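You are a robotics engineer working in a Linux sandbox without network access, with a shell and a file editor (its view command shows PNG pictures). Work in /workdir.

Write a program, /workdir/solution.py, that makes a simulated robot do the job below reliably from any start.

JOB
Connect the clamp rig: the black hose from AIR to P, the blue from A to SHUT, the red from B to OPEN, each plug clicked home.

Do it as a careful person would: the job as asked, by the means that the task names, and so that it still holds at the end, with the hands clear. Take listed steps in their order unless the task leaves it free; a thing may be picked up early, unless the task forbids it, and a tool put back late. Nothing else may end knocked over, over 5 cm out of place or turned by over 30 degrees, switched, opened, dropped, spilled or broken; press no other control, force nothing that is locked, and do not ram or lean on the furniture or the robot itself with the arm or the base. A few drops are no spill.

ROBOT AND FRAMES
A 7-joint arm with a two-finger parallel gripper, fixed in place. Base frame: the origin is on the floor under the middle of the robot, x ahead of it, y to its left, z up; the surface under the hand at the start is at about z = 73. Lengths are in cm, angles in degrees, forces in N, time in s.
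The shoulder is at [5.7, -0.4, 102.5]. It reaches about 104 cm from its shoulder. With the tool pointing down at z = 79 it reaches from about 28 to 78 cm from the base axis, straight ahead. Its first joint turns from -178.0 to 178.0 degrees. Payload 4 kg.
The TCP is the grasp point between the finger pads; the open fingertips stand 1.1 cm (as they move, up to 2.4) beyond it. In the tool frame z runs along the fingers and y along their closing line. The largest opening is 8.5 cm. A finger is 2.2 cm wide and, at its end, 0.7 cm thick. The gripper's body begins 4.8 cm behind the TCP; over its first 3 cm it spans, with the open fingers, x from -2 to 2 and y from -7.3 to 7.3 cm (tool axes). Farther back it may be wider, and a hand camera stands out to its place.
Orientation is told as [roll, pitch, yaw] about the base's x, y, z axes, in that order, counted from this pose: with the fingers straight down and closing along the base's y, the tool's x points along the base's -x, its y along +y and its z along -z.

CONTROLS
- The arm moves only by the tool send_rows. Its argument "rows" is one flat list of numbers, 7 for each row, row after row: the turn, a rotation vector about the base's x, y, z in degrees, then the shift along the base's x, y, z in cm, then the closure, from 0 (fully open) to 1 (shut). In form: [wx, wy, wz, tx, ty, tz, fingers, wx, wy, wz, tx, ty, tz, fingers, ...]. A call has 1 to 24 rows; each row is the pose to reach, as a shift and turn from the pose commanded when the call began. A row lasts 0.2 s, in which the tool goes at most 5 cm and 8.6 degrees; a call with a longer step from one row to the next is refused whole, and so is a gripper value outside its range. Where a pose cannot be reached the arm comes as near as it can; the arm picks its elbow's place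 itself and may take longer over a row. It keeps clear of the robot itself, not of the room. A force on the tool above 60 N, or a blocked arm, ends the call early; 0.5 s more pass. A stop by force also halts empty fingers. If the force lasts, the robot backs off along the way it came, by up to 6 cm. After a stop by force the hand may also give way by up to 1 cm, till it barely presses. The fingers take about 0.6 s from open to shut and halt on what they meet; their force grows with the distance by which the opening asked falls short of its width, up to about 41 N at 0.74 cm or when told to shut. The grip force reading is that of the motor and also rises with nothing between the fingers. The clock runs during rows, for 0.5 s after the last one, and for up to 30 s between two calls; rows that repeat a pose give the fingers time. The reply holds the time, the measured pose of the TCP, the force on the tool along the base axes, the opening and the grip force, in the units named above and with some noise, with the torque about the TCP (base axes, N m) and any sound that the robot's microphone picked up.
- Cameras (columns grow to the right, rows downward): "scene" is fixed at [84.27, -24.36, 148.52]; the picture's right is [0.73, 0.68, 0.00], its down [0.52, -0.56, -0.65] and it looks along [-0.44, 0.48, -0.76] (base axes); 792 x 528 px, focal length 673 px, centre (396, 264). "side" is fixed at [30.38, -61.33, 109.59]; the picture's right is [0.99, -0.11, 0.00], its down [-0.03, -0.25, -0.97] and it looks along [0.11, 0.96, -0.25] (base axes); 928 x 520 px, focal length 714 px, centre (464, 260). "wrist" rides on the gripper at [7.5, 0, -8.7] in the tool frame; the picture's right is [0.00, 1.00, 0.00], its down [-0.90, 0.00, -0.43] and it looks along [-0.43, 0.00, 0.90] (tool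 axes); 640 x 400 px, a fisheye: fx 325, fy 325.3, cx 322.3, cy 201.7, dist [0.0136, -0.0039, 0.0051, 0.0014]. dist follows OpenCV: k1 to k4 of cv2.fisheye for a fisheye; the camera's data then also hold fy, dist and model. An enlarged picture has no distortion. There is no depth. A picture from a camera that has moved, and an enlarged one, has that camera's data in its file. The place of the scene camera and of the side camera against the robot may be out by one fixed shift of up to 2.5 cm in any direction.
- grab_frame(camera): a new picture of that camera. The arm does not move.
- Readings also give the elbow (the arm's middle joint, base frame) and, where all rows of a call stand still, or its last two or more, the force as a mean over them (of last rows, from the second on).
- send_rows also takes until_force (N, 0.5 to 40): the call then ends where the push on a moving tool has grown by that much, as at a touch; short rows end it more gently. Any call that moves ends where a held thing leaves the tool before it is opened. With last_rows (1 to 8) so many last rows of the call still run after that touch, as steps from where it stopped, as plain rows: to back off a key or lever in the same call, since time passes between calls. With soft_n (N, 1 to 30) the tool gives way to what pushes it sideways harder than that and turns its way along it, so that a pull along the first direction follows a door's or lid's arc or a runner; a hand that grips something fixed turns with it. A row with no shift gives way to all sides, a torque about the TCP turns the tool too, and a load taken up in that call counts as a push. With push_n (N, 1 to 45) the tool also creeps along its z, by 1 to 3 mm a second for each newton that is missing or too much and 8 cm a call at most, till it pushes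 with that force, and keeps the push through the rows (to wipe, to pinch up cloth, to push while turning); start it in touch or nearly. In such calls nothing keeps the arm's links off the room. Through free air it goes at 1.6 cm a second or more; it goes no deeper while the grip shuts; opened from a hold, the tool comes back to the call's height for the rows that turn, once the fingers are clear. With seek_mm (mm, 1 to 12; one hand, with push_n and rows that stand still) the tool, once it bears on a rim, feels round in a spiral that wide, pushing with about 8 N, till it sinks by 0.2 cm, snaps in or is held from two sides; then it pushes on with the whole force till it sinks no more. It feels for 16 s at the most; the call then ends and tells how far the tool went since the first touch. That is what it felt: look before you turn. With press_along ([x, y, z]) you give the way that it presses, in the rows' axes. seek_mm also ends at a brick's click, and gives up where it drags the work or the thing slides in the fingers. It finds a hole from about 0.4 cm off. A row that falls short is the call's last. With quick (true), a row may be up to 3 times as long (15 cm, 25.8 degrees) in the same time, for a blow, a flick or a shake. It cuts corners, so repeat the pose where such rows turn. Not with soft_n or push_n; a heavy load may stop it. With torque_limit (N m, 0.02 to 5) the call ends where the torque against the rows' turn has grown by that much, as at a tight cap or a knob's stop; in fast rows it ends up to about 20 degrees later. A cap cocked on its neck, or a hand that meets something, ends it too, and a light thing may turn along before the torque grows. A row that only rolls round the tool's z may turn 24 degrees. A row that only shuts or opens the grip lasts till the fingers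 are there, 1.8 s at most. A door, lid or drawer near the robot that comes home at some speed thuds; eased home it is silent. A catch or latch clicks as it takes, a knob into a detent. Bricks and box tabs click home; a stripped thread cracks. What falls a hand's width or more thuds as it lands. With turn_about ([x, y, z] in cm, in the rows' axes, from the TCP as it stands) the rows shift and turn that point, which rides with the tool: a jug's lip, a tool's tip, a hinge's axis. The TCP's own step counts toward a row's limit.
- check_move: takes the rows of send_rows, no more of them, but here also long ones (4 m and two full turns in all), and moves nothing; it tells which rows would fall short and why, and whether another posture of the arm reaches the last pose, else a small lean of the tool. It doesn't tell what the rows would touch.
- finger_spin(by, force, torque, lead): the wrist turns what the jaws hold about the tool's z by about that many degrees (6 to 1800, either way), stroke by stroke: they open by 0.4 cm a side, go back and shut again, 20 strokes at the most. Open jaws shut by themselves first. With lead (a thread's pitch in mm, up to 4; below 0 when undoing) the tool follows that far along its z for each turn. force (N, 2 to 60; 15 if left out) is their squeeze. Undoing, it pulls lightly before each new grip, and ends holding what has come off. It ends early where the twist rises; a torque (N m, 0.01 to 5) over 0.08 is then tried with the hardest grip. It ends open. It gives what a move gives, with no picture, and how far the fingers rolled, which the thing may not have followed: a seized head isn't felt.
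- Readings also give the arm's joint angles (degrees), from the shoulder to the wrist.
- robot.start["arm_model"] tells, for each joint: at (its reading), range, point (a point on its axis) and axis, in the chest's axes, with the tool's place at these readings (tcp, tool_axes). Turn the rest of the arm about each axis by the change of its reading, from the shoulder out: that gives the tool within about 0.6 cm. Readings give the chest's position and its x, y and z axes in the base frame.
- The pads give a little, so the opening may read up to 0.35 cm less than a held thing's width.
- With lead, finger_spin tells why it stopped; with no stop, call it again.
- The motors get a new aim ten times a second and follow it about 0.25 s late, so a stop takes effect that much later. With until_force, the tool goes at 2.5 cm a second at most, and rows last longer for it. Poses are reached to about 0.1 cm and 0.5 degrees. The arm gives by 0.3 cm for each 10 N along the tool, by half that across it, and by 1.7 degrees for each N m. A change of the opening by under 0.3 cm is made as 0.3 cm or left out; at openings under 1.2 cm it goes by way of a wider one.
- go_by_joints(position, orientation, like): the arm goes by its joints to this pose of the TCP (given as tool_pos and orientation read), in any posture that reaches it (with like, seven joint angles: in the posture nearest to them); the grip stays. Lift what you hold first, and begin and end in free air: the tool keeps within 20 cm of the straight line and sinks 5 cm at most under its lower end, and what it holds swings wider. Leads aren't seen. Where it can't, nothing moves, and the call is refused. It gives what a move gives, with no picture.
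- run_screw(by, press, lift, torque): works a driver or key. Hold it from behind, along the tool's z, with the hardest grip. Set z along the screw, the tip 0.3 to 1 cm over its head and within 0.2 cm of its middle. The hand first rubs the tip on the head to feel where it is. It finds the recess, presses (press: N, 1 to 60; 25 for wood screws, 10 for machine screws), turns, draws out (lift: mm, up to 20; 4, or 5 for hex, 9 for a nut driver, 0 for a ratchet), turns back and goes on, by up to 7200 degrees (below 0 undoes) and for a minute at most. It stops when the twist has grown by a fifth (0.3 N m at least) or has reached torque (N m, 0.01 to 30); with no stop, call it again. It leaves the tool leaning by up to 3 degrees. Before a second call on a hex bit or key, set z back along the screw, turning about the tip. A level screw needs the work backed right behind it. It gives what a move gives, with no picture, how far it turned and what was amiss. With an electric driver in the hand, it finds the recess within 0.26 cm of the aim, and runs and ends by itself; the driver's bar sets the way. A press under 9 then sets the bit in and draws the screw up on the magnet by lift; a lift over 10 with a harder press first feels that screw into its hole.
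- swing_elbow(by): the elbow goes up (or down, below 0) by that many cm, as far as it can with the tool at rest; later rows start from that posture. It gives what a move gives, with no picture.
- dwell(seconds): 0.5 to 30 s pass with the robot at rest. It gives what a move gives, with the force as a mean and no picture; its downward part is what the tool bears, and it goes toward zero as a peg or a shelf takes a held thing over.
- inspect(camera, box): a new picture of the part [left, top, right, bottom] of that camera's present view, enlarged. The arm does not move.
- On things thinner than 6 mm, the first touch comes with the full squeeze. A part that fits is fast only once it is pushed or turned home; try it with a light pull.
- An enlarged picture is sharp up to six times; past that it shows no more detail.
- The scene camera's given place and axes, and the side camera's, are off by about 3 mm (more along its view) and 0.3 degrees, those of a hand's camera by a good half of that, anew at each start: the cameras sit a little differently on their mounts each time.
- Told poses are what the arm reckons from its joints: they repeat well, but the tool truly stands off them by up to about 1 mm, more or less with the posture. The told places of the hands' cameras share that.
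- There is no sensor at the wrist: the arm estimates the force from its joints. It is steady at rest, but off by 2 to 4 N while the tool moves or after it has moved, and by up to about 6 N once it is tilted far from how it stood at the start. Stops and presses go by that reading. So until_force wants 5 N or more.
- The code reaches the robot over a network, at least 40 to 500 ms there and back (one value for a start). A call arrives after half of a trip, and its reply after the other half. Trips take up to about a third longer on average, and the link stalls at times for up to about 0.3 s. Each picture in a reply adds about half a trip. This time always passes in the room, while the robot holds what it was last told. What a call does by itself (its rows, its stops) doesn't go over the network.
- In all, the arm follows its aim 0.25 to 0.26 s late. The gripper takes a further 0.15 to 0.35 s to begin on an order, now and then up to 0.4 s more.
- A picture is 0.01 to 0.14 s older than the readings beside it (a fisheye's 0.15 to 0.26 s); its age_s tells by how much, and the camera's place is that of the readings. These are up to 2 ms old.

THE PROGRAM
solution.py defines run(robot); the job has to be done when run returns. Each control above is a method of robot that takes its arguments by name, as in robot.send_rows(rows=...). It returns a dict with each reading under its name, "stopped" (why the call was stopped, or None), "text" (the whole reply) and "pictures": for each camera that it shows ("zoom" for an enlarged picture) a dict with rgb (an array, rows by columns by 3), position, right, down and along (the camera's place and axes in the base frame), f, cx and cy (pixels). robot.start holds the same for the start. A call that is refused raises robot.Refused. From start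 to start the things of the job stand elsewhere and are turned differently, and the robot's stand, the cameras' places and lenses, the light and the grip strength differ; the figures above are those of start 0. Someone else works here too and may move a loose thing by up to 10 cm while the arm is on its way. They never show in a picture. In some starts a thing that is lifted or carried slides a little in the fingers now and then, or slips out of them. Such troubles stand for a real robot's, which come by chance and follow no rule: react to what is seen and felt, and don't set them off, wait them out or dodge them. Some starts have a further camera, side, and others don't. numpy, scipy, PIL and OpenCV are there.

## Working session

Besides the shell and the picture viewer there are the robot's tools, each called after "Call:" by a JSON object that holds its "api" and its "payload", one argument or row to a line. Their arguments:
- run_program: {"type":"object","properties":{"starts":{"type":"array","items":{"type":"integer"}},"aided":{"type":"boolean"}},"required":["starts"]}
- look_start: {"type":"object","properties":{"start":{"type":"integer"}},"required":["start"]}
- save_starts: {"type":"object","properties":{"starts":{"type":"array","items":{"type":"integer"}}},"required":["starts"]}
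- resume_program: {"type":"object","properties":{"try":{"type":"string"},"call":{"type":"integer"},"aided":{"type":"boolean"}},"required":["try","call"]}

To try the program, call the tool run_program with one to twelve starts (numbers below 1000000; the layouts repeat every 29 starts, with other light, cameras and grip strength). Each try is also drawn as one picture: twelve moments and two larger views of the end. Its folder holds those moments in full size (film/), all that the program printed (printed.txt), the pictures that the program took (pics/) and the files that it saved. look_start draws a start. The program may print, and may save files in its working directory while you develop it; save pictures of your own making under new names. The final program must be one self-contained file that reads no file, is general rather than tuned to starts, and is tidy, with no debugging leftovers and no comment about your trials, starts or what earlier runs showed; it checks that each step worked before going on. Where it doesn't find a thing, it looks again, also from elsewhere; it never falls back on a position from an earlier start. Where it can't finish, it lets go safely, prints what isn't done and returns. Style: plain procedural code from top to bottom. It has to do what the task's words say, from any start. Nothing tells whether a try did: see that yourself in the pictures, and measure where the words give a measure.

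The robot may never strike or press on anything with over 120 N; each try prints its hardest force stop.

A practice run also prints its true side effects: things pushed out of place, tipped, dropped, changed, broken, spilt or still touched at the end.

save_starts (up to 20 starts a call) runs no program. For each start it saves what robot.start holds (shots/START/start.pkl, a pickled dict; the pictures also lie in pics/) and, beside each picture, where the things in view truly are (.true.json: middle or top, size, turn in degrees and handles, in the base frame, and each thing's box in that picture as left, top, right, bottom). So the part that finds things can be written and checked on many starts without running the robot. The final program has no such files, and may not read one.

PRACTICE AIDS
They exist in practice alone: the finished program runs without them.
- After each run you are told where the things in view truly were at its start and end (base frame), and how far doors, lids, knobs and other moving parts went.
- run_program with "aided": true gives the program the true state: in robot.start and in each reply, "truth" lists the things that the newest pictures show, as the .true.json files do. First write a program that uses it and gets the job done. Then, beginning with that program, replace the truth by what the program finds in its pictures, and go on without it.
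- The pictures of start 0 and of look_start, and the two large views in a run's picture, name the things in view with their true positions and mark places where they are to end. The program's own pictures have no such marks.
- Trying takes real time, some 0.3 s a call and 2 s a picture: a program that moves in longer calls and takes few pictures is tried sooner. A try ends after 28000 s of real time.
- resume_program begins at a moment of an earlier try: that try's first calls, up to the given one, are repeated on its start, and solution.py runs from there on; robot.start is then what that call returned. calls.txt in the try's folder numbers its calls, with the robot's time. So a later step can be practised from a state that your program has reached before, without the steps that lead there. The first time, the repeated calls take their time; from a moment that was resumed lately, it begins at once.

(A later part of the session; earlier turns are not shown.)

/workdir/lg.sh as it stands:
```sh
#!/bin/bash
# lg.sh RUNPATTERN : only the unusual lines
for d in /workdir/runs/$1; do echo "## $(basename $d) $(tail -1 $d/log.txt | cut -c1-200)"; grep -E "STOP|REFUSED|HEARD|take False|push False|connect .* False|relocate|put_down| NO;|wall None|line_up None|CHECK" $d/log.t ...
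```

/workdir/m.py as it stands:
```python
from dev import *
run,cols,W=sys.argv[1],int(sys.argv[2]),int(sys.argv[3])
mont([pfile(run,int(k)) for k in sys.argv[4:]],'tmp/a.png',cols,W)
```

Call:
{"api": "run_program", "payload": {
  "starts": [3,4,5,7,8,9,10,11,12,13,17,22],
  "aided": true
}}

```text
start 3: the program ran to its end; ended at 519 s after 279 calls; force stops 0; side effects: none; picture: runs/016_start3/film.png
truly, at the start (base frame, cm): black hose middle [29.6, 21.7, 73.5]; black plug middle [40.1, 23.7, 73.9], turned -78.0 degrees; black plug middle [40.0, 19.4, 73.7], turned -90.0 degrees; blue hose middle [45.7, 28.1, 73.5]; blue plug middle [35.3, 25.6, 73.9], turned 104.0 degrees; blue plug middle [35.2, 30.0, 73.7], turned 92.0 degrees; red hose middle [45.5, 34.5, 73.6]; red plug middle [34.9, 32.9, 73.9], turned 100.0 degrees; red plug middle [35.1, 37.1, 73.7], turned 88.0 degrees; clamp rig middle [45.5, -1.9, 76.6], turned -61.0 degrees
truly, at the end (base frame, cm): black hose middle [40.6, 1.8, 90.1]; black plug middle [40.0, 6.4, 80.1], turned 127.0 degrees; black plug middle [39.8, -1.9, 80.1], turned 150.0 degrees; blue hose middle [44.2, 0.7, 89.2]; blue plug middle [42.2, -6.1, 80.1], turned 158.0 degrees; blue plug middle [48.1, 4.1, 80.7], turned -15.0 degrees; red hose middle [48.2, -5.6, 89.6]; red plug middle [44.5, -10.4, 80.1], turned 150.0 degrees; red plug middle [52.5, -3.8, 80.7], turned -53.0 degrees; clamp rig middle [45.5, -1.9, 76.6], turned -61.0 degrees
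All six plugs are clicked home.

start 4: the program ran to its end; ended at 516 s after 280 calls; force stops 0; side effects: none; picture: runs/016_start4/film.png
truly, at the start (base frame, cm): black hose middle [30.9, 33.2, 73.6]; black plug middle [41.6, 34.5, 73.9], turned -83.0 degrees; black plug middle [40.9, 30.1, 73.7], turned -95.0 degrees; blue hose middle [45.7, 38.6, 73.6]; blue plug middle [35.3, 36.0, 73.9], turned 102.0 degrees; blue plug middle [35.2, 40.0, 73.7], turned 94.0 degrees; red hose middle [39.7, 46.1, 73.5]; red plug middle [29.4, 42.9, 73.9], turned 108.0 degrees; red plug middle [29.1, 47.1, 73.7], turned 96.0 degrees
truly, at the end (base frame, cm): black hose middle [39.9, 8.1, 90.2]; black plug middle [39.2, 3.4, 80.1], turned -20.0 degrees; black plug middle [42.0, 11.3, 80.1], turned -45.0 degrees; blue hose middle [44.5, 4.1, 89.5]; blue plug middle [40.0, -1.3, 80.1], turned 151.0 degrees; blue plug middle [49.0, 6.4, 80.7], turned -53.0 degrees; red hose middle [45.9, -2.8, 89.8]; red plug middle [40.8, -6.0, 80.1], turned 158.0 degrees; red plug middle [50.5, -2.4, 80.7], turned -89.0 degrees; clamp rig middle [44.5, 1.6, 76.6], turned -80.0 degrees
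All six plugs are clicked home.

start 5: the program ran to its end; ended at 490 s after 286 calls; force stops 0; side effects: none; picture: runs/016_start5/film.png
truly, at the start (base frame, cm): black hose middle [36.6, 26.4, 73.5]; black plug middle [41.9, 35.7, 73.9], turned -28.0 degrees; black plug middle [45.1, 32.8, 73.7], turned -41.0 degrees; blue hose middle [40.8, 45.1, 73.5]; blue plug middle [35.2, 36.0, 73.9], turned 149.0 degrees; blue plug middle [32.1, 38.9, 73.7], turned 137.0 degrees; red hose middle [32.7, 50.1, 73.5]; red plug middle [28.5, 40.2, 73.9], turned 158.0 degrees; red plug middle [25.0, 42.7, 73.7], turned 146.0 degrees; clamp rig middle [63.2, 17.9, 76.6], turned -65.0 degrees
truly, at the end (base frame, cm): black hose middle [59.2, 20.4, 89.6]; black plug middle [58.3, 26.7, 80.1], turned 128.0 degrees; black plug middle [57.5, 18.3, 80.1], turned -152.0 degrees; blue hose middle [61.8, 20.8, 88.9]; blue plug middle [59.6, 14.0, 80.1], turned 150.0 degrees; blue plug middle [66.3, 23.7, 80.7], turned -145.0 degrees; red hose middle [65.8, 12.9, 89.7]; red plug middle [61.5, 9.6, 80.1], turned 157.0 degrees; red plug middle [70.0, 15.5, 80.7], turned -124.0 degrees; clamp rig middle [63.2, 17.9, 76.6], turned -65.0 degrees
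All six plugs are clicked home.

start 7: the program ran to its end; ended at 565 s after 283 calls; force stops 0; side effects: none; picture: runs/016_start7/film.png
truly, at the start (base frame, cm): black hose middle [35.7, 21.6, 73.5]; black plug middle [46.5, 21.9, 73.9], turned -88.0 degrees; black plug middle [45.5, 17.6, 73.7], turned -100.0 degrees; blue hose middle [45.7, 28.0, 73.5]; blue plug middle [35.3, 26.0, 73.9], turned 100.0 degrees; blue plug middle [35.2, 30.0, 73.7], turned 91.0 degrees; red hose middle [46.8, 34.9, 73.5]; red plug middle [36.2, 34.0, 73.9], turned 96.0 degrees; red plug middle [36.6, 38.2, 73.7], turned 84.0 degrees
truly, at the end (base frame, cm): black hose middle [44.8, -1.1, 90.2]; black plug middle [47.6, 2.6, 80.1], turned 108.0 degrees; black plug middle [41.4, -3.0, 80.1], turned 126.0 degrees; blue hose middle [46.1, -4.8, 89.4]; blue plug middle [40.0, -7.6, 80.1], turned 129.0 degrees; blue plug middle [51.5, -4.9, 80.7], turned -118.0 degrees; red hose middle [44.1, -11.9, 89.7]; red plug middle [38.5, -12.2, 80.1], turned 128.0 degrees; red plug middle [48.7, -13.5, 80.6], turned -155.0 degrees; clamp rig middle [45.3, -7.1, 76.6], turned -108.0 degrees
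All six plugs are clicked home.

start 8: the program ran to its end; ended at 727 s after 414 calls; force stops 0; side effects: none; picture: runs/016_start8/film.png
truly, at the start (base frame, cm): black hose middle [31.0, 18.5, 73.5]; black plug middle [41.4, 20.9, 73.9], turned -76.0 degrees; black plug middle [41.4, 16.5, 73.7], turned -89.0 degrees; blue hose middle [45.7, 28.1, 73.5]; blue plug middle [35.3, 25.6, 73.9], turned 104.0 degrees; blue plug middle [35.2, 29.9, 73.7], turned 92.0 degrees; red hose middle [43.4, 34.3, 73.7]; red plug middle [32.7, 34.1, 73.9], turned 92.0 degrees; red plug middle [33.5, 38.3, 73.7], turned 80.0 degrees; clamp rig middle [43.2, -9.4, 76.6], turned -88.0 degrees
truly, at the end (base frame, cm): black hose middle [39.6, -3.6, 90.3]; black plug middle [38.1, -6.9, 80.1], turned 77.0 degrees; black plug middle [42.0, 0.5, 80.1], turned 134.0 degrees; blue hose middle [43.2, -6.8, 89.4]; blue plug middle [38.3, -11.7, 80.1], turned 150.0 degrees; blue plug middle [48.3, -5.3, 80.7], turned -57.0 degrees; red hose middle [43.9, -14.2, 89.5]; red plug middle [38.5, -16.5, 80.1], turned 119.0 degrees; red plug middle [48.6, -14.2, 80.7], turned -107.0 degrees; clamp rig middle [43.2, -9.4, 76.6], turned -88.0 degrees
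All six plugs are clicked home.

start 9: the program ran to its end; ended at 613 s after 341 calls; force stops 0; side effects: none; picture: runs/016_start9/film.png
truly, at the start (base frame, cm): black hose middle [34.9, 17.1, 73.5]; black plug middle [45.6, 18.3, 73.9], turned -83.0 degrees; black plug middle [45.1, 13.9, 73.7], turned -96.0 degrees; blue hose middle [50.7, 23.1, 73.5]; blue plug middle [40.3, 20.6, 73.9], turned 104.0 degrees; blue plug middle [40.2, 24.9, 73.7], turned 93.0 degrees; red hose middle [45.7, 28.7, 73.7]; red plug middle [35.0, 28.4, 73.9], turned 94.0 degrees; red plug middle [35.7, 32.6, 73.7], turned 81.0 degrees; clamp rig middle [47.7, -5.3, 76.6], turned -82.0 degrees
truly, at the end (base frame, cm): black hose middle [44.6, -0.5, 89.9]; black plug middle [45.5, 4.5, 80.1], turned 46.0 degrees; black plug middle [42.4, -3.3, 80.1], turned 170.0 degrees; blue hose middle [47.4, -2.8, 89.6]; blue plug middle [43.1, -8.0, 80.1], turned 161.0 degrees; blue plug middle [52.3, -0.7, 80.7], turned -38.0 degrees; red hose middle [48.9, -9.6, 89.8]; red plug middle [43.7, -12.7, 80.1], turned 150.0 degrees; red plug middle [53.5, -9.5, 80.7], turned -74.0 degrees; clamp rig middle [47.7, -5.3, 76.6], turned -82.0 degrees
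All six plugs are clicked home.

start 10: the program ran to its end; ended at 540 s after 279 calls; force stops 0; side effects: none; picture: runs/016_start10/film.png
truly, at the start (base frame, cm): black hose middle [40.6, 13.3, 73.6]; black plug middle [51.3, 14.7, 73.9], turned -82.0 degrees; black plug middle [50.7, 10.4, 73.7], turned -94.0 degrees; blue hose middle [55.7, 18.6, 73.6]; blue plug middle [45.3, 16.0, 73.9], turned 102.0 degrees; blue plug middle [45.2, 20.1, 73.7], turned 94.0 degrees; red hose middle [54.8, 26.2, 73.5]; red plug middle [44.5, 22.8, 73.9], turned 109.0 degrees; red plug middle [44.2, 27.1, 73.7], turned 96.0 degrees; clamp rig middle [58.7, -12.1, 76.6], turned -117.0 degrees
truly, at the end (base frame, cm): black hose middle [58.7, -3.8, 90.2]; black plug middle [55.5, -7.4, 80.1], turned -47.0 degrees; black plug middle [62.5, -2.8, 80.1], turned -56.0 degrees; blue hose middle [59.2, -11.1, 89.4]; blue plug middle [53.3, -11.6, 80.1], turned 134.0 degrees; blue plug middle [65.1, -10.9, 80.7], turned 163.0 degrees; red hose middle [56.4, -17.1, 89.7]; red plug middle [51.1, -15.9, 80.1], turned 127.0 degrees; red plug middle [61.1, -18.9, 80.6], turned 169.0 degrees; clamp rig middle [58.7, -12.1, 76.6], turned -117.0 degrees
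All six plugs are clicked home.

start 11: the program ran to its end; ended at 520 s after 281 calls; force stops 0; side effects: none; picture: runs/016_start11/film.png
truly, at the start (base frame, cm): black hose middle [32.4, 28.0, 73.9]; black plug middle [43.0, 26.4, 73.9], turned -94.0 degrees; black plug middle [41.4, 22.5, 73.7], turned -109.0 degrees; blue hose middle [45.7, 32.9, 73.5]; blue plug middle [35.3, 31.0, 73.9], turned 98.0 degrees; blue plug middle [35.2, 35.0, 73.7], turned 91.0 degrees; red hose middle [40.4, 42.0, 73.5]; red plug middle [30.3, 38.5, 73.9], turned 110.0 degrees; red plug middle [29.8, 42.7, 73.7], turned 98.0 degrees
truly, at the end (base frame, cm): black hose middle [46.0, 9.6, 90.2]; black plug middle [48.3, 13.8, 80.1], turned 116.0 degrees; black plug middle [42.8, 7.5, 80.1], turned 140.0 degrees; blue hose middle [47.7, 6.4, 89.4]; blue plug middle [42.0, 2.8, 80.1], turned 139.0 degrees; blue plug middle [53.1, 6.9, 80.7], turned -90.0 degrees; red hose middle [46.8, -0.7, 89.8]; red plug middle [41.1, -1.9, 80.1], turned 139.0 degrees; red plug middle [51.4, -2.0, 80.7], turned -126.0 degrees; clamp rig middle [47.3, 3.9, 76.6], turned -100.0 degrees
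All six plugs are clicked home.

start 12: the program ran to its end; ended at 616 s after 281 calls; force stops 0; side effects: none; picture: runs/016_start12/film.png
truly, at the start (base frame, cm): black hose middle [39.9, 17.6, 73.5]; black plug middle [50.1, 20.6, 73.9], turned -73.0 degrees; black plug middle [50.4, 16.3, 73.7], turned -85.0 degrees; blue hose middle [50.7, 28.1, 73.5]; blue plug middle [40.3, 25.6, 73.9], turned 104.0 degrees; blue plug middle [40.2, 29.9, 73.7], turned 92.0 degrees; red hose middle [49.1, 34.4, 73.7]; red plug middle [38.4, 33.8, 73.9], turned 94.0 degrees; red plug middle [39.0, 37.9, 73.7], turned 83.0 degrees; clamp rig middle [49.2, -4.7, 76.6], turned -95.0 degrees
truly, at the end (base frame, cm): black hose middle [45.9, 2.5, 90.2]; black plug middle [44.4, -1.5, 80.1], turned -33.0 degrees; black plug middle [49.3, 5.3, 80.1], turned -45.0 degrees; blue hose middle [49.5, -1.9, 89.5]; blue plug middle [44.0, -6.3, 80.1], turned 149.0 degrees; blue plug middle [54.7, -1.2, 80.7], turned -54.0 degrees; red hose middle [48.8, -9.8, 89.7]; red plug middle [43.6, -11.1, 80.1], turned 146.0 degrees; red plug middle [53.9, -10.1, 80.7], turned -162.0 degrees; clamp rig middle [49.2, -4.7, 76.6], turned -95.0 degrees
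All six plugs are clicked home.

start 13: the program ran to its end; ended at 532 s after 281 calls; force stops 0; side effects: none; picture: runs/016_start13/film.png
truly, at the start (base frame, cm): black hose middle [47.1, 25.2, 73.5]; black plug middle [57.4, 28.0, 73.9], turned -74.0 degrees; black plug middle [57.6, 23.7, 73.7], turned -86.0 degrees; blue hose middle [55.7, 33.1, 73.5]; blue plug middle [45.3, 30.6, 73.9], turned 104.0 degrees; blue plug middle [45.3, 34.8, 73.7], turned 92.0 degrees; red hose middle [52.5, 46.6, 73.5]; red plug middle [44.7, 39.3, 73.9], turned 134.0 degrees; red plug middle [42.5, 42.9, 73.7], turned 122.0 degrees
truly, at the end (base frame, cm): black hose middle [49.3, 3.3, 90.3]; black plug middle [49.6, -0.6, 80.1], turned 29.0 degrees; black plug middle [50.8, 7.7, 80.1], turned -25.0 degrees; blue hose middle [54.4, 1.6, 89.3]; blue plug middle [51.4, -5.0, 80.1], turned 153.0 degrees; blue plug middle [58.6, 4.4, 80.7], turned -2.0 degrees; red hose middle [57.9, -7.9, 90.4]; red plug middle [61.9, -4.0, 80.7], turned 120.0 degrees; red plug middle [53.2, -9.5, 80.1], turned 107.0 degrees; clamp rig middle [55.3, -1.3, 76.6], turned -68.0 degrees
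All six plugs are clicked home.

start 17: the program ran to its end; ended at 680 s after 360 calls; force stops 0; side effects: none; picture: runs/016_start17/film.png
truly, at the start (base frame, cm): black hose middle [36.8, 23.5, 73.5]; black plug middle [47.1, 20.4, 73.7], turned -73.0 degrees; black plug middle [45.2, 17.0, 73.7], turned -119.0 degrees; blue hose middle [45.9, 28.7, 74.6]; blue plug middle [36.4, 22.8, 73.7], turned 98.0 degrees; blue plug middle [35.2, 30.3, 73.7], turned 95.0 degrees; red hose middle [47.0, 32.5, 73.9]; red plug middle [36.5, 34.4, 73.8], turned 77.0 degrees; red plug middle [38.0, 38.2, 73.7], turned 69.0 degrees; clamp rig middle [44.3, -2.6, 76.6], turned -63.0 degrees
truly, at the end (base frame, cm): black hose middle [38.7, 1.4, 90.5]; black plug middle [39.1, 5.9, 80.1], turned 93.0 degrees; black plug middle [38.7, -2.5, 80.1], turned -159.0 degrees; blue hose middle [43.5, -0.4, 89.3]; blue plug middle [47.1, 3.3, 80.7], turned 176.0 degrees; blue plug middle [40.9, -6.7, 80.1], turned -26.0 degrees; red hose middle [48.5, 35.4, 73.5]; red plug middle [38.0, 35.7, 73.9], turned 90.0 degrees; red plug middle [38.4, 38.3, 73.7], turned 85.0 degrees; clamp rig middle [44.3, -2.6, 76.6], turned -63.0 degrees
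Not done: red plug in B, red plug in OPEN

start 22: the program ran to its end; ended at 640 s after 316 calls; force stops 0; side effects: none; picture: runs/016_start22/film.png
truly, at the start (base frame, cm): black hose middle [40.4, 29.8, 73.5]; black plug middle [51.0, 28.7, 73.7], turned -116.0 degrees; black plug middle [49.8, 24.9, 73.8], turned -90.0 degrees; blue hose middle [51.0, 31.7, 74.0]; blue plug middle [41.4, 25.3, 74.2], turned 120.0 degrees; blue plug middle [40.1, 34.8, 73.7], turned 90.0 degrees; red hose middle [52.5, 39.0, 73.5]; red plug middle [42.0, 37.8, 73.9], turned 97.0 degrees; red plug middle [42.2, 41.9, 73.7], turned 87.0 degrees; clamp rig middle [47.4, 5.3, 76.6], turned -101.0 degrees
truly, at the end (base frame, cm): black hose middle [46.2, 11.5, 90.4]; black plug middle [43.0, 8.9, 80.1], turned -57.0 degrees; black plug middle [48.5, 15.2, 80.1], turned -99.0 degrees; blue hose middle [48.0, 7.8, 89.5]; blue plug middle [42.2, 4.2, 80.1], turned 153.0 degrees; blue plug middle [53.3, 8.2, 80.7], turned -69.0 degrees; red hose middle [47.0, 0.5, 89.8]; red plug middle [41.2, -0.5, 80.1], turned 139.0 degrees; red plug middle [51.6, -0.6, 80.7], turned -108.0 degrees; clamp rig middle [47.4, 5.3, 76.6], turned -101.0 degrees
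All six plugs are clicked home.
```

```bash
cd /workdir; ./lg.sh "016_*" 240
```

```text
## 016_start10 [278 p73 538s] check_rig (array([ 58.76, -12.02,  72.2 , 243.3 ]), 0.59) A 4.3 z0.02 xy0.14; AIR 4.8 z-0.03 xy0.10; B 4.4 z-0.01 xy0.07; OPEN 4.7 z0.01 xy0.05; P 3.3 z-0.06 xy0.10; SHUT 4.6 z-0.01 xy0
## 016_start11 [280 p73 517s] check_rig (array([ 47.5 ,   3.99,  72.38, 260.16]), 0.64) A 3.8 z0.02 xy0.11; AIR 4.4 z0.29 xy0.11; B 4.1 z0.11 xy0.10; OPEN 4.8 z0.05 xy0.04; P 4.6 z0.02 xy0.12; SHUT 4.9 z0.07 xy0.04;
[15 p7 21s] wall None
[83 p24 144s] STOP stopped in row 5: the force on the tool changed by as much as was asked; the commanded pos [41.93, 8.61, 82.51] [-1.8, -1.5, -2.5] [38.1, 36.2, -9.3, 127.9, 69.4, 48.3, 21.4]
[106 p30 174s] wall None
[197 p53 350s] wall None
## 016_start12 [280 p73 613s] check_rig (array([ 49.53,  -4.72,  72.3 , 265.21]), 0.65) A 3.8 z0.04 xy0.05; AIR 5.0 z0.06 xy0.17; B 4.4 z0.01 xy0.02; OPEN 4.6 z0.03 xy0.13; P 4.5 z0.03 xy0.06; SHUT 4.7 z0.10 xy0.08;
[104 p30 208s] wall None
[133 p37 299s] STOP stopped in row 6: the force on the tool changed by as much as was asked; the commanded pos [44.01, -8.5, 81.71] [-1.3, 0.9, 1.1] [-30.4, 53.5, 16.5, 95.9, -46.6, 81.9, -16.0]
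[197 p53 418s] wall None
## 016_start13 [280 p73 530s] check_rig (array([ 55.58,  -0.94,  72.3 , 292.19]), 0.65) A 4.3 z0.00 xy0.11; AIR 5.3 z-0.02 xy0.09; B 5.2 z0.01 xy0.05; OPEN 5.2 z0.05 xy0.05; P 4.7 z-0.05 xy0.06; SHUT 5.3 z0.03 xy0.0
[15 p7 20s] wall None
[104 p30 175s] wall None
[174 p47 326s] STOP stopped in row 6: the force on the tool changed by as much as was asked; the commanded pos [58.9, 6.03, 82.67] [-2.7, 2.6, 3.7] [16.8, 63.2, -20.0, 62.4, 48.7, 92.9, 34.7]
[197 p53 355s] wall None
## 016_start17 [359 p122 677s] check_rig (array([ 44.49,  -2.44,  72.4 , 297.33]), 0.66) A 4.4 z0.04 xy0.11; AIR 3.9 z0.03 xy0.11; P 4.4 z0.03 xy0.07; SHUT 4.4 z0.05 xy0.02;
[105 p30 203s] wall None
[134 p37 288s] STOP stopped in row 6: the force on the tool changed by as much as was asked; the commanded pos [41.27, -8.56, 82.41] [2.4, -2.4, 3.8] [-20.1, 48.5, 25.6, 99.3, -41.7, 79.7, -11.6]
[205 p56 415s] relocate
[205 p56 415s] == connect B False cpu 30
[226 p65 450s] relocate
[226 p65 450s] == connect B False cpu 36
[247 p74 486s] relocate
[247 p74 486s] == connect B False cpu 43
[268 p83 521s] relocate
[268 p83 521s] == connect B False cpu 49
[289 p92 557s] relocate
[289 p92 557s] == connect B False cpu 56
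[310 p101 592s] relocate
[310 p101 592s] == connect B False cpu 62
[331 p110 627s] relocate
[331 p110 627s] == connect B False cpu 68
[352 p119 662s] relocate
[352 p119 662s] == connect B False cpu 74
## 016_start22 [315 p83 637s] check_rig (array([ 47.45,   5.23,  72.15, 259.54]), 0.61) A 3.4 z-0.00 xy0.09; AIR 4.3 z-0.01 xy0.12; B 3.6 z-0.01 xy0.05; OPEN 4.5 z0.04 xy0.03; P 4.6 z-0.03 xy0.09; SHUT 4.7 z0.01 xy0
[105 p30 183s] wall None
[123 p34 235s] STOP stopped in row 4: the held thing left the tool; the commanded pose is now the measured one [41.09, 29.4, 80.41] [2.4, -2.6, 0.6] [26.7, 69.9, -8.5, 50.8, -9.5, 103.8, 158.2]
[123 p34 235s] take False cost 5.4 [-0.3   0.    2.05] a51.0 s0.0 side[-0.1  0.1  1. ] L-10 w30 spin60 arc0 near [4.89] width 0.0 19.3 q[ 27  70  -8  51 -10 104 158] | true [39.5, 29.2, 73.9] y104.0 t98
[125 p34 239s] STOP out of reach [45.42, 30.13, 84.51] [0.2, -1.8, -1.7] [23.2, 75.6, -23.9, 31.9, 2.0, 117.7, 150.9]
[126 p34 240s] STOP out of reach [45.49, 30.05, 85.33] [1.3, -0.5, 1.5] [22.7, 74.8, -25.2, 32.3, 2.9, 117.8, 150.4]
[127 p34 242s] put_down
[127 p34 242s] == connect A False cpu 18
[141 p40 267s] wall None
[232 p63 456s] wall None
## 016_start3 [278 p73 516s] check_rig (array([ 45.72,  -1.92,  72.26, 299.6 ]), 0.58) A 4.2 z0.06 xy0.08; AIR 3.9 z0.01 xy0.11; B 4.5 z0.07 xy0.03; OPEN 4.7 z0.13 xy0.09; P 4.4 z0.15 xy0.08; SHUT 4.5 z0.06 xy0.01;
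## 016_start4 [279 p73 513s] check_rig (array([ 44.58,   1.72,  72.26, 280.19]), 0.62) A 4.0 z-0.00 xy0.06; AIR 5.2 z0.01 xy0.16; B 4.6 z-0.02 xy0.05; OPEN 4.9 z0.04 xy0.09; P 4.7 z0.03 xy0.10; SHUT 4.9 z0.06 xy0.1
[15 p7 20s] wall None
[83 p24 144s] STOP stopped in row 6: the force on the tool changed by as much as was asked; the commanded pos [38.08, 4.78, 81.93] [-2.6, -1.9, -1.5] [49.9, 49.0, -9.8, 135.3, 76.3, 62.4, -5.6]
[105 p30 175s] wall None
[196 p53 349s] wall None
## 016_start5 [285 p74 488s] check_rig (array([ 63.6 ,  18.31,  72.31, 294.81]), 0.58) A 3.4 z0.05 xy0.11; AIR 5.3 z0.02 xy0.12; B 4.0 z-0.00 xy0.03; OPEN 4.9 z0.12 xy0.04; P 3.5 z0.03 xy0.09; SHUT 5.3 z0.07 xy0.04
## 016_start7 [282 p74 562s] check_rig (array([ 45.21,  -6.99,  72.26, 252.66]), 0.63) A 4.0 z0.10 xy0.13; AIR 4.4 z0.02 xy0.12; B 4.2 z-0.04 xy0.03; OPEN 5.1 z-0.03 xy0.01; P 4.1 z0.03 xy0.07; SHUT 4.9 z0.02 xy0.0
[86 p25 165s] STOP stopped in row 6: the force on the tool changed by as much as was asked; the commanded pos [40.91, -1.71, 82.74] [0.9, 1.0, -0.3] [27.7, 39.4, -9.4, 128.7, 68.2, 54.6, 12.1]
## 016_start8 [413 p120 725s] check_rig (array([ 43.69,  -9.5 ,  72.34, 273.22]), 0.62) A 4.1 z0.03 xy0.01; AIR 4.7 z-0.09 xy0.10; B 3.8 z0.19 xy0.06; OPEN 4.6 z0.08 xy0.05; P 4.0 z-0.06 xy0.04; SHUT 4.5 z0.03 xy0.
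[23 p10 31s] relocate
[23 p10 31s] == connect AIR False cpu 7
[37 p16 49s] wall None
[44 p19 58s] relocate
[44 p19 58s] == connect AIR False cpu 12
[58 p25 76s] wall None
[65 p28 84s] relocate
[65 p28 84s] == connect AIR False cpu 18
[97 p38 136s] STOP stopped in row 11: the force on the tool changed by as much as was asked; the commanded po [46.38, 23.9, 76.01] [-0.7, -2.0, 1.9] [40.9, 39.8, 7.7, 119.3, 26.6, 5.7, -51.5]
[100 p38 140s] put_down
[100 p38 140s] relocate
[100 p38 140s] == connect AIR False cpu 25
[311 p94 510s] STOP stopped in row 6: the held thing left the tool; the commanded pose is now the measured one [34.41, 33.78, 81.99] [1.9, 2.7, 0.9] [26.9, 68.9, -9.9, 59.7, -21.3, 100.8, 149.3]
[311 p94 510s] take False cost 3.3 [-0.78  0.    2.03] a39.0 s0.0 side[0.  0.1 1. ] L-13 w52 spin82 arc0 near [4.6] width 0.0 31.7 q[ 27  69 -10  60 -21 101 149] | true [32.7, 33.6, 73.9] y95.0 t98
[314 p94 515s] put_down
[314 p94 515s] == connect B False cpu 53
[328 p100 537s] wall None
[337 p103 560s] CHECK would fall short: row 3 (row 3: joint 6, 7 at its end (1 is at the shoulder); short by 3.6 cm and 0.0 degrees; another posture of the arm reaches the last pose)
## 016_start9 [340 p87 610s] check_rig (array([ 47.7 ,  -5.11,  72.22, 277.76]), 0.6) A 4.6 z0.04 xy0.08; AIR 4.0 z0.13 xy0.05; B 3.7 z0.12 xy0.12; OPEN 5.1 z0.08 xy0.08; P 4.1 z0.01 xy0.11; SHUT 4.8 z0.06 xy0.08;
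[44 p14 85s] STOP stopped in row 6: the force on the tool changed by as much as was asked; the commanded pos [44.22, 6.78, 82.18] [-1.7, -1.4, 0.4] [53.9, 54.4, 3.5, 116.4, 63.2, 64.9, 10.6]
[55 p14 94s]   push False [-1.9, -2.6, -0.5] [(0.34, 0.4), (0.36, 6.3), (0.37, 13.3), (0.38, 20.3), (0.45, 25.9), (0.63, 27.4), (0.84, 29.7), (1.31, 27.6), (1.78, 24.1), (1.87, 27.5), (2.1, 27.9), (2.74, 24.5)] [-14.1, 13.8, 24.5] q[ 55  59
[56 p14 95s] STOP stopped in row 4: the held thing left the tool; the commanded pose is now the measured one [44.3, 6.67, 80.9] [-1.3, -1.7, -0.1] [53.8, 56.2, 3.5, 116.0, 63.8, 64.1, 9.3]
[60 p15 102s] put_down
[60 p15 102s] == connect AIR False cpu 8
```

```bash
cd /workdir; tail -48 runs/016_start17/log.txt | cut -c1-200
```

```text
[226 p65 450s] find red [4.67, 4.67, 4.67, 4.67, 4.57, 4.57] 
      [38.52 38.41 73.75] y84 t91 loc[-38.8  13.9   0.7] | true [38.4, 38.3, 73.7] y85.0 t90 
      [38.1  35.73 73.93] y82 t98 loc[-36.6  12.3   0.9] | true [38.0, 35.7, 73.9] y90.0 t98
[226 p65 450s] relocate
[226 p65 450s] == connect B False cpu 36
[233 p68 466s] check_rig (array([ 44.5 ,  -2.43,  72.41, 297.34]), 0.66) A 4.5 z0.03 xy0.11; AIR 4.0 z0.02 xy0.10; P 4.5 z0.00 xy0.05; SHUT 4.5 z0.04 xy0.01;
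[240 p71 475s] wall (87, 61.0)
[247 p74 486s] find red [4.72, 4.72, 4.72, 4.72, 4.61, 4.61] 
      [38.53 38.4  73.76] y84 t90 loc[-38.8  13.9   0.8] | true [38.4, 38.3, 73.7] y85.0 t90 
      [38.1  35.73 73.95] y82 t98 loc[-36.6  12.3   0.9] | true [38.0, 35.7, 73.9] y90.0 t98
[247 p74 486s] relocate
[247 p74 486s] == connect B False cpu 43
[254 p77 501s] check_rig (array([ 44.52,  -2.44,  72.43, 297.41]), 0.66) A 4.4 z0.07 xy0.13; AIR 3.9 z0.05 xy0.14; P 4.4 z0.03 xy0.08; SHUT 4.4 z0.05 xy0.04;
[261 p80 511s] wall (87, 61.0)
[268 p83 521s] find red [4.69, 4.69, 4.69, 4.69, 4.6, 4.6] 
      [38.53 38.42 73.82] y83 t91 loc[-38.8  13.9   0.8] | true [38.4, 38.3, 73.7] y85.0 t90 
      [38.1  35.75 74.01] y82 t99 loc[-36.6  12.3   1. ] | true [38.0, 35.7, 73.9] y90.0 t98
[268 p83 521s] relocate
[268 p83 521s] == connect B False cpu 49
[275 p86 537s] check_rig (array([ 44.51,  -2.45,  72.4 , 297.39]), 0.66) A 4.4 z0.05 xy0.11; AIR 4.0 z0.02 xy0.12; P 4.5 z0.01 xy0.07; SHUT 4.5 z0.05 xy0.04;
[282 p89 546s] wall (87, 61.0)
[289 p92 557s] find red [4.67, 4.67, 4.67, 4.67, 4.59, 4.59] 
      [38.48 38.43 73.66] y84 t91 loc[-38.8  13.9   0.7] | true [38.4, 38.3, 73.7] y85.0 t90 
      [38.06 35.76 73.84] y82 t98 loc[-36.6  12.3   0.8] | true [38.0, 35.7, 73.9] y90.0 t98
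[289 p92 557s] relocate
[289 p92 557s] == connect B False cpu 56
[296 p95 572s] check_rig (array([ 44.5 ,  -2.42,  72.38, 297.46]), 0.66) A 4.5 z0.02 xy0.12; AIR 4.1 z0.02 xy0.10; P 4.6 z-0.00 xy0.07; SHUT 4.6 z0.02 xy0.03;
[303 p98 582s] wall (87, 61.0)
[310 p101 592s] find red [4.62, 4.62, 4.62, 4.62, 4.53, 4.53] 
      [38.5  38.42 73.75] y84 t91 loc[-38.8  13.9   0.7] | true [38.4, 38.3, 73.7] y85.0 t90 
      [38.08 35.75 73.9 ] y82 t98 loc[-36.6  12.3   0.9] | true [38.0, 35.7, 73.9] y90.0 t98
[310 p101 592s] relocate
[310 p101 592s] == connect B False cpu 62
[317 p104 607s] check_rig (array([ 44.5 ,  -2.45,  72.42, 297.4 ]), 0.66) A 4.5 z0.06 xy0.11; AIR 4.0 z0.05 xy0.11; P 4.5 z0.03 xy0.06; SHUT 4.4 z0.05 xy0.02;
[324 p107 616s] wall (87, 61.0)
[331 p110 627s] find red [4.67, 4.67, 4.67, 4.58, 4.58, 4.58] 
      [38.5  38.42 73.72] y84 t90 loc[-38.8  13.9   0.7] | true [38.4, 38.3, 73.7] y85.0 t90 
      [38.08 35.74 73.89] y82 t97 loc[-36.6  12.3   0.9] | true [38.0, 35.7, 73.9] y90.0 t98
[331 p110 627s] relocate
[331 p110 627s] == connect B False cpu 68
[338 p113 642s] check_rig (array([ 44.5 ,  -2.44,  72.41, 297.34]), 0.66) A 4.4 z0.03 xy0.12; AIR 4.0 z0.04 xy0.11; P 4.4 z0.25 xy0.07; SHUT 4.5 z0.05 xy0.03;
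[345 p116 651s] wall (87, 61.0)
[352 p119 662s] find red [4.65, 4.65, 4.65, 4.65, 4.55, 4.55] 
      [38.53 38.42 73.7 ] y84 t89 loc[-38.8  13.9   0.7] | true [38.4, 38.3, 73.7] y85.0 t90 
      [38.09 35.73 73.92] y83 t99 loc[-36.6  12.3   0.9] | true [38.0, 35.7, 73.9] y90.0 t98
[352 p119 662s] relocate
[352 p119 662s] == connect B False cpu 74
[359 p122 677s] check_rig (array([ 44.49,  -2.44,  72.4 , 297.33]), 0.66) A 4.4 z0.04 xy0.11; AIR 3.9 z0.03 xy0.11; P 4.4 z0.03 xy0.07; SHUT 4.4 z0.05 xy0.02;
```

```bash
cd /workdir; head -42 runs/016_start8/log.txt | cut -c1-220; echo; head -14 runs/016_start9/log.txt | cut -c1-330; python3 m.py 016_start8 4 450 8 9 10 38; cp tmp/a.png tmp/b.png; python3 m.py 016_start9 4 450 12 13 14 15; python3 -c "
import cv2,numpy as np
a=cv2.imread('/workdir/tmp/b.png');b=cv2.imread('/workdir/tmp/a.png');cv2.imwrite('/workdir/tmp/a.png',np.vstack([a,b]))"
```

```text
[9 p4 16s] fit_rig [ 43.6   -9.41  72.85 272.77] [([43.2, -9.4, 76.6], -88.0)]
[9 p4 16s] check_rig (array([ 43.59,  -9.43,  72.37, 272.63]), 0.72)
[16 p7 22s] wall (126, 16.7)
[23 p10 31s] find black [3.93, 3.93, 3.93, 3.88, 3.87, 1.53] 
      [41.66 20.94 73.79] y-82 t98 loc[-30.4  -0.7   0.8] | true [41.4, 20.9, 73.9] y-76.0 t98 
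      [41.7  16.6  73.57] y-88 t90 loc[-26.1  -0.9   0.6] | true [41.4, 16.5, 73.7] y-89.0 t90
[23 p10 31s] relocate
[23 p10 31s] == connect AIR False cpu 7
[30 p13 43s] check_rig (array([ 43.61,  -9.43,  72.51, 272.64]), 0.72)
[37 p16 49s] wall None
[44 p19 58s] find black [3.84, 3.83, 3.74, 3.71, 3.71, 1.26] 
      [41.67 21.   73.7 ] y-82 t98 loc[-30.4  -0.7   0.7] | true [41.4, 20.9, 73.9] y-76.0 t98 
      [41.73 16.61 73.59] y-91 t91 loc[-26.1  -0.9   0.6] | true [41.4, 16.5, 73.7] y-89.0 t90
[44 p19 58s] relocate
[44 p19 58s] == connect AIR False cpu 12
[51 p22 69s] check_rig (array([ 43.57,  -9.42,  72.51, 272.69]), 0.72)
[58 p25 76s] wall None
[65 p28 84s] find black [3.98, 3.98, 3.97, 3.87, 3.86, 1.29] 
      [41.65 20.95 73.77] y-81 t99 loc[-30.4  -0.7   0.7] | true [41.4, 20.9, 73.9] y-76.0 t98 
      [41.69 16.61 73.53] y-88 t90 loc[-26.1  -0.9   0.5] | true [41.4, 16.5, 73.7] y-89.0 t90
[65 p28 84s] relocate
[65 p28 84s] == connect AIR False cpu 18
[72 p31 96s] check_rig (array([ 43.6 ,  -9.44,  72.5 , 272.64]), 0.72)
[79 p34 102s] wall (96, 53.9)
[86 p37 111s] find black [3.9, 3.9, 3.89, 3.77, 3.77, 3.77] 
      [41.65 20.96 73.76] y-80 t98 loc[-30.4  -0.7   0.7] | true [41.4, 20.9, 73.9] y-76.0 t98 
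      [41.66 16.67 73.42] y-88 t90 loc[-26.1  -0.9   0.4] | true [41.4, 16.5, 73.7] y-89.0 t90
[94 p38 130s] take True cost 1.7 [-0.52  0.    2.02] a80.0 s0.0 side[ 0.  -0.1  1. ] Lnan w0 spin0 arc0 near [3.76] width 1.4 38.9 q[ 41  26   6 128  28  11 -52] | true [41.4, 20.9, 73.9] y-76.0 t98
[97 p38 136s] STOP stopped in row 11: the force on the tool changed by as much as was asked; the commanded po [46.38, 23.9, 76.01] [-0.7, -2.0, 1.9] [40.9, 39.8, 7.7, 119.3, 26.6, 5.7, -51.5]
[100 p38 140s] put_down
[100 p38 140s] relocate
[100 p38 140s] == connect AIR False cpu 25
[107 p41 148s] check_rig (array([ 43.58,  -9.44,  72.53, 272.66]), 0.72)
[114 p44 155s] wall (82, 62.7)
[121 p47 163s] find black [3.74, 3.74, 3.74, 3.68, 3.68, 3.62] 
      [46.95 23.74 73.79] y-88 t97 loc[-32.9   4.7   0.8] | true [46.7, 23.6, 73.9] y-77.0 t97 
      [44.61 15.39 73.66] y-109 t92 loc[-24.8   2.    0.7] | true [44.3, 15.3, 73.7] y-110.0 t90
[132 p48 191s] take True cost 3.9 [-0.78  0.    2.03] a39.0 s0.0 side[-0. -0.  1.] L7 w222 spin-61 arc0 near [4.03] width 1.35 39.0 q[  21   66  -57  138  102  102 -174] | true [44.3, 15.3, 73.7] y-110.0 t90
[137 p49 204s]   held [-0.69 -0.16  1.82] a40.3 s-0.1 m8.3 [42.45  0.29 86.85] y-160 t2 | true [42.3, 0.6, 86.9] y135.0 t1
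[141 p51 208s]   held [-0.71 -0.17  1.84] a40.2 s-0.1 m6.7 [42.17  0.49 82.29] y-21 t0 | true [42.0, 0.7, 82.3] y135.0 t0
[141 p51 208s]   socket [42.18  0.26 78.98] [-0.13 -0.26 -0.02] loc [-9.72 -0.94  5.98] m0.53
[147 p51 215s]   push True [-1.2, 4.0, 2.3] [(0.61, 7.2), (0.73, 11.9), (0.85, 16.6), (1.25, 14.2), (1.24, 5.9)] [-0.9, 4.4, 5.9] q[-27  45   2 106 -36  62 -25]

[8 p4 14s] fit_rig [ 47.72  -5.13  73.24 278.21] [([47.7, -5.3, 76.6], -82.0)]
[8 p4 14s] check_rig (array([ 47.71,  -5.12,  72.75, 278.28]), 0.73)
[15 p7 21s] wall (88, 55.2)
[22 p10 30s] find black [4.0, 4.0, 4.0, 3.94, 3.94, 2.79] 
      [45.51 18.31 73.83] y-89 t97 loc[-23.5   0.9   0.8] | true [45.6, 18.3, 73.9] y-83.0 t98 
      [45.   14.   73.64] y-96 t89 loc[-19.4  -0.2   0.6] | true [45.1, 13.9, 73.7] y-96.0 t90
[33 p11 62s] take True cost 6.0 [-0.53  0.    2.16] a63.0 s0.0 side[-0.  -0.1  1. ] L-158 w205 spin119 arc0 near [3.71] width 1.39 31.4 q[ 76  38  50 139  28 -17 -68] | true [45.6, 18.3, 73.9] y-83.0 t98
[38 p12 76s]   held [-0.24 -0.22  2.15] a63.9 s-0.2 m7.4 [45.28  4.54 86.53] y36 t1 | true [45.5, 4.7, 86.5] y-4.0 t2
[42 p14 81s]   held [-0.22 -0.24  2.13] a63.6 s-0.2 m7.2 [45.53  4.62 82.4 ] y-131 t0 | true [45.7, 4.8, 82.4] y-4.0 t0
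[42 p14 81s]   socket [45.09  4.9  79.27] [-0.42  0.27  0.27] loc [-10.3   -1.17   6.27] m0.57
[44 p14 85s] STOP stopped in row 6: the force on the tool changed by as much as was asked; the commanded pos [44.22, 6.78, 82.18] [-1.7, -1.4, 0.4] [53.9, 54.4, 3.5, 116.4, 63.2, 64.9, 10.6]
[55 p14 94s]   push False [-1.9, -2.6, -0.5] [(0.34, 0.4), (0.36, 6.3), (0.37, 13.3), (0.38, 20.3), (0.45, 25.9), (0.63, 27.4), (0.84, 29.7), (1.31, 27.6), (1.78, 24.1), (1.87, 27.5), (2.1, 27.9), (2.74, 24.5)] [-14.1, 13.8, 24.5] q[ 55  59   4 114  63  65   8]
[56 p14 95s] STOP stopped in row 4: the held thing left the tool; the commanded pose is now the measured one [44.3, 6.67, 80.9] [-1.3, -1.7, -0.1] [53.8, 56.2, 3.5, 116.0, 63.8, 64.1, 9.3]
[57 p15 95s]   held [0.45 0.12 2.51] a65.7 s2.2 m1.4 [45.44  4.96 79.21] y-17 t3 | true [47.2, 5.0, 81.0] y-81.0 t96
```

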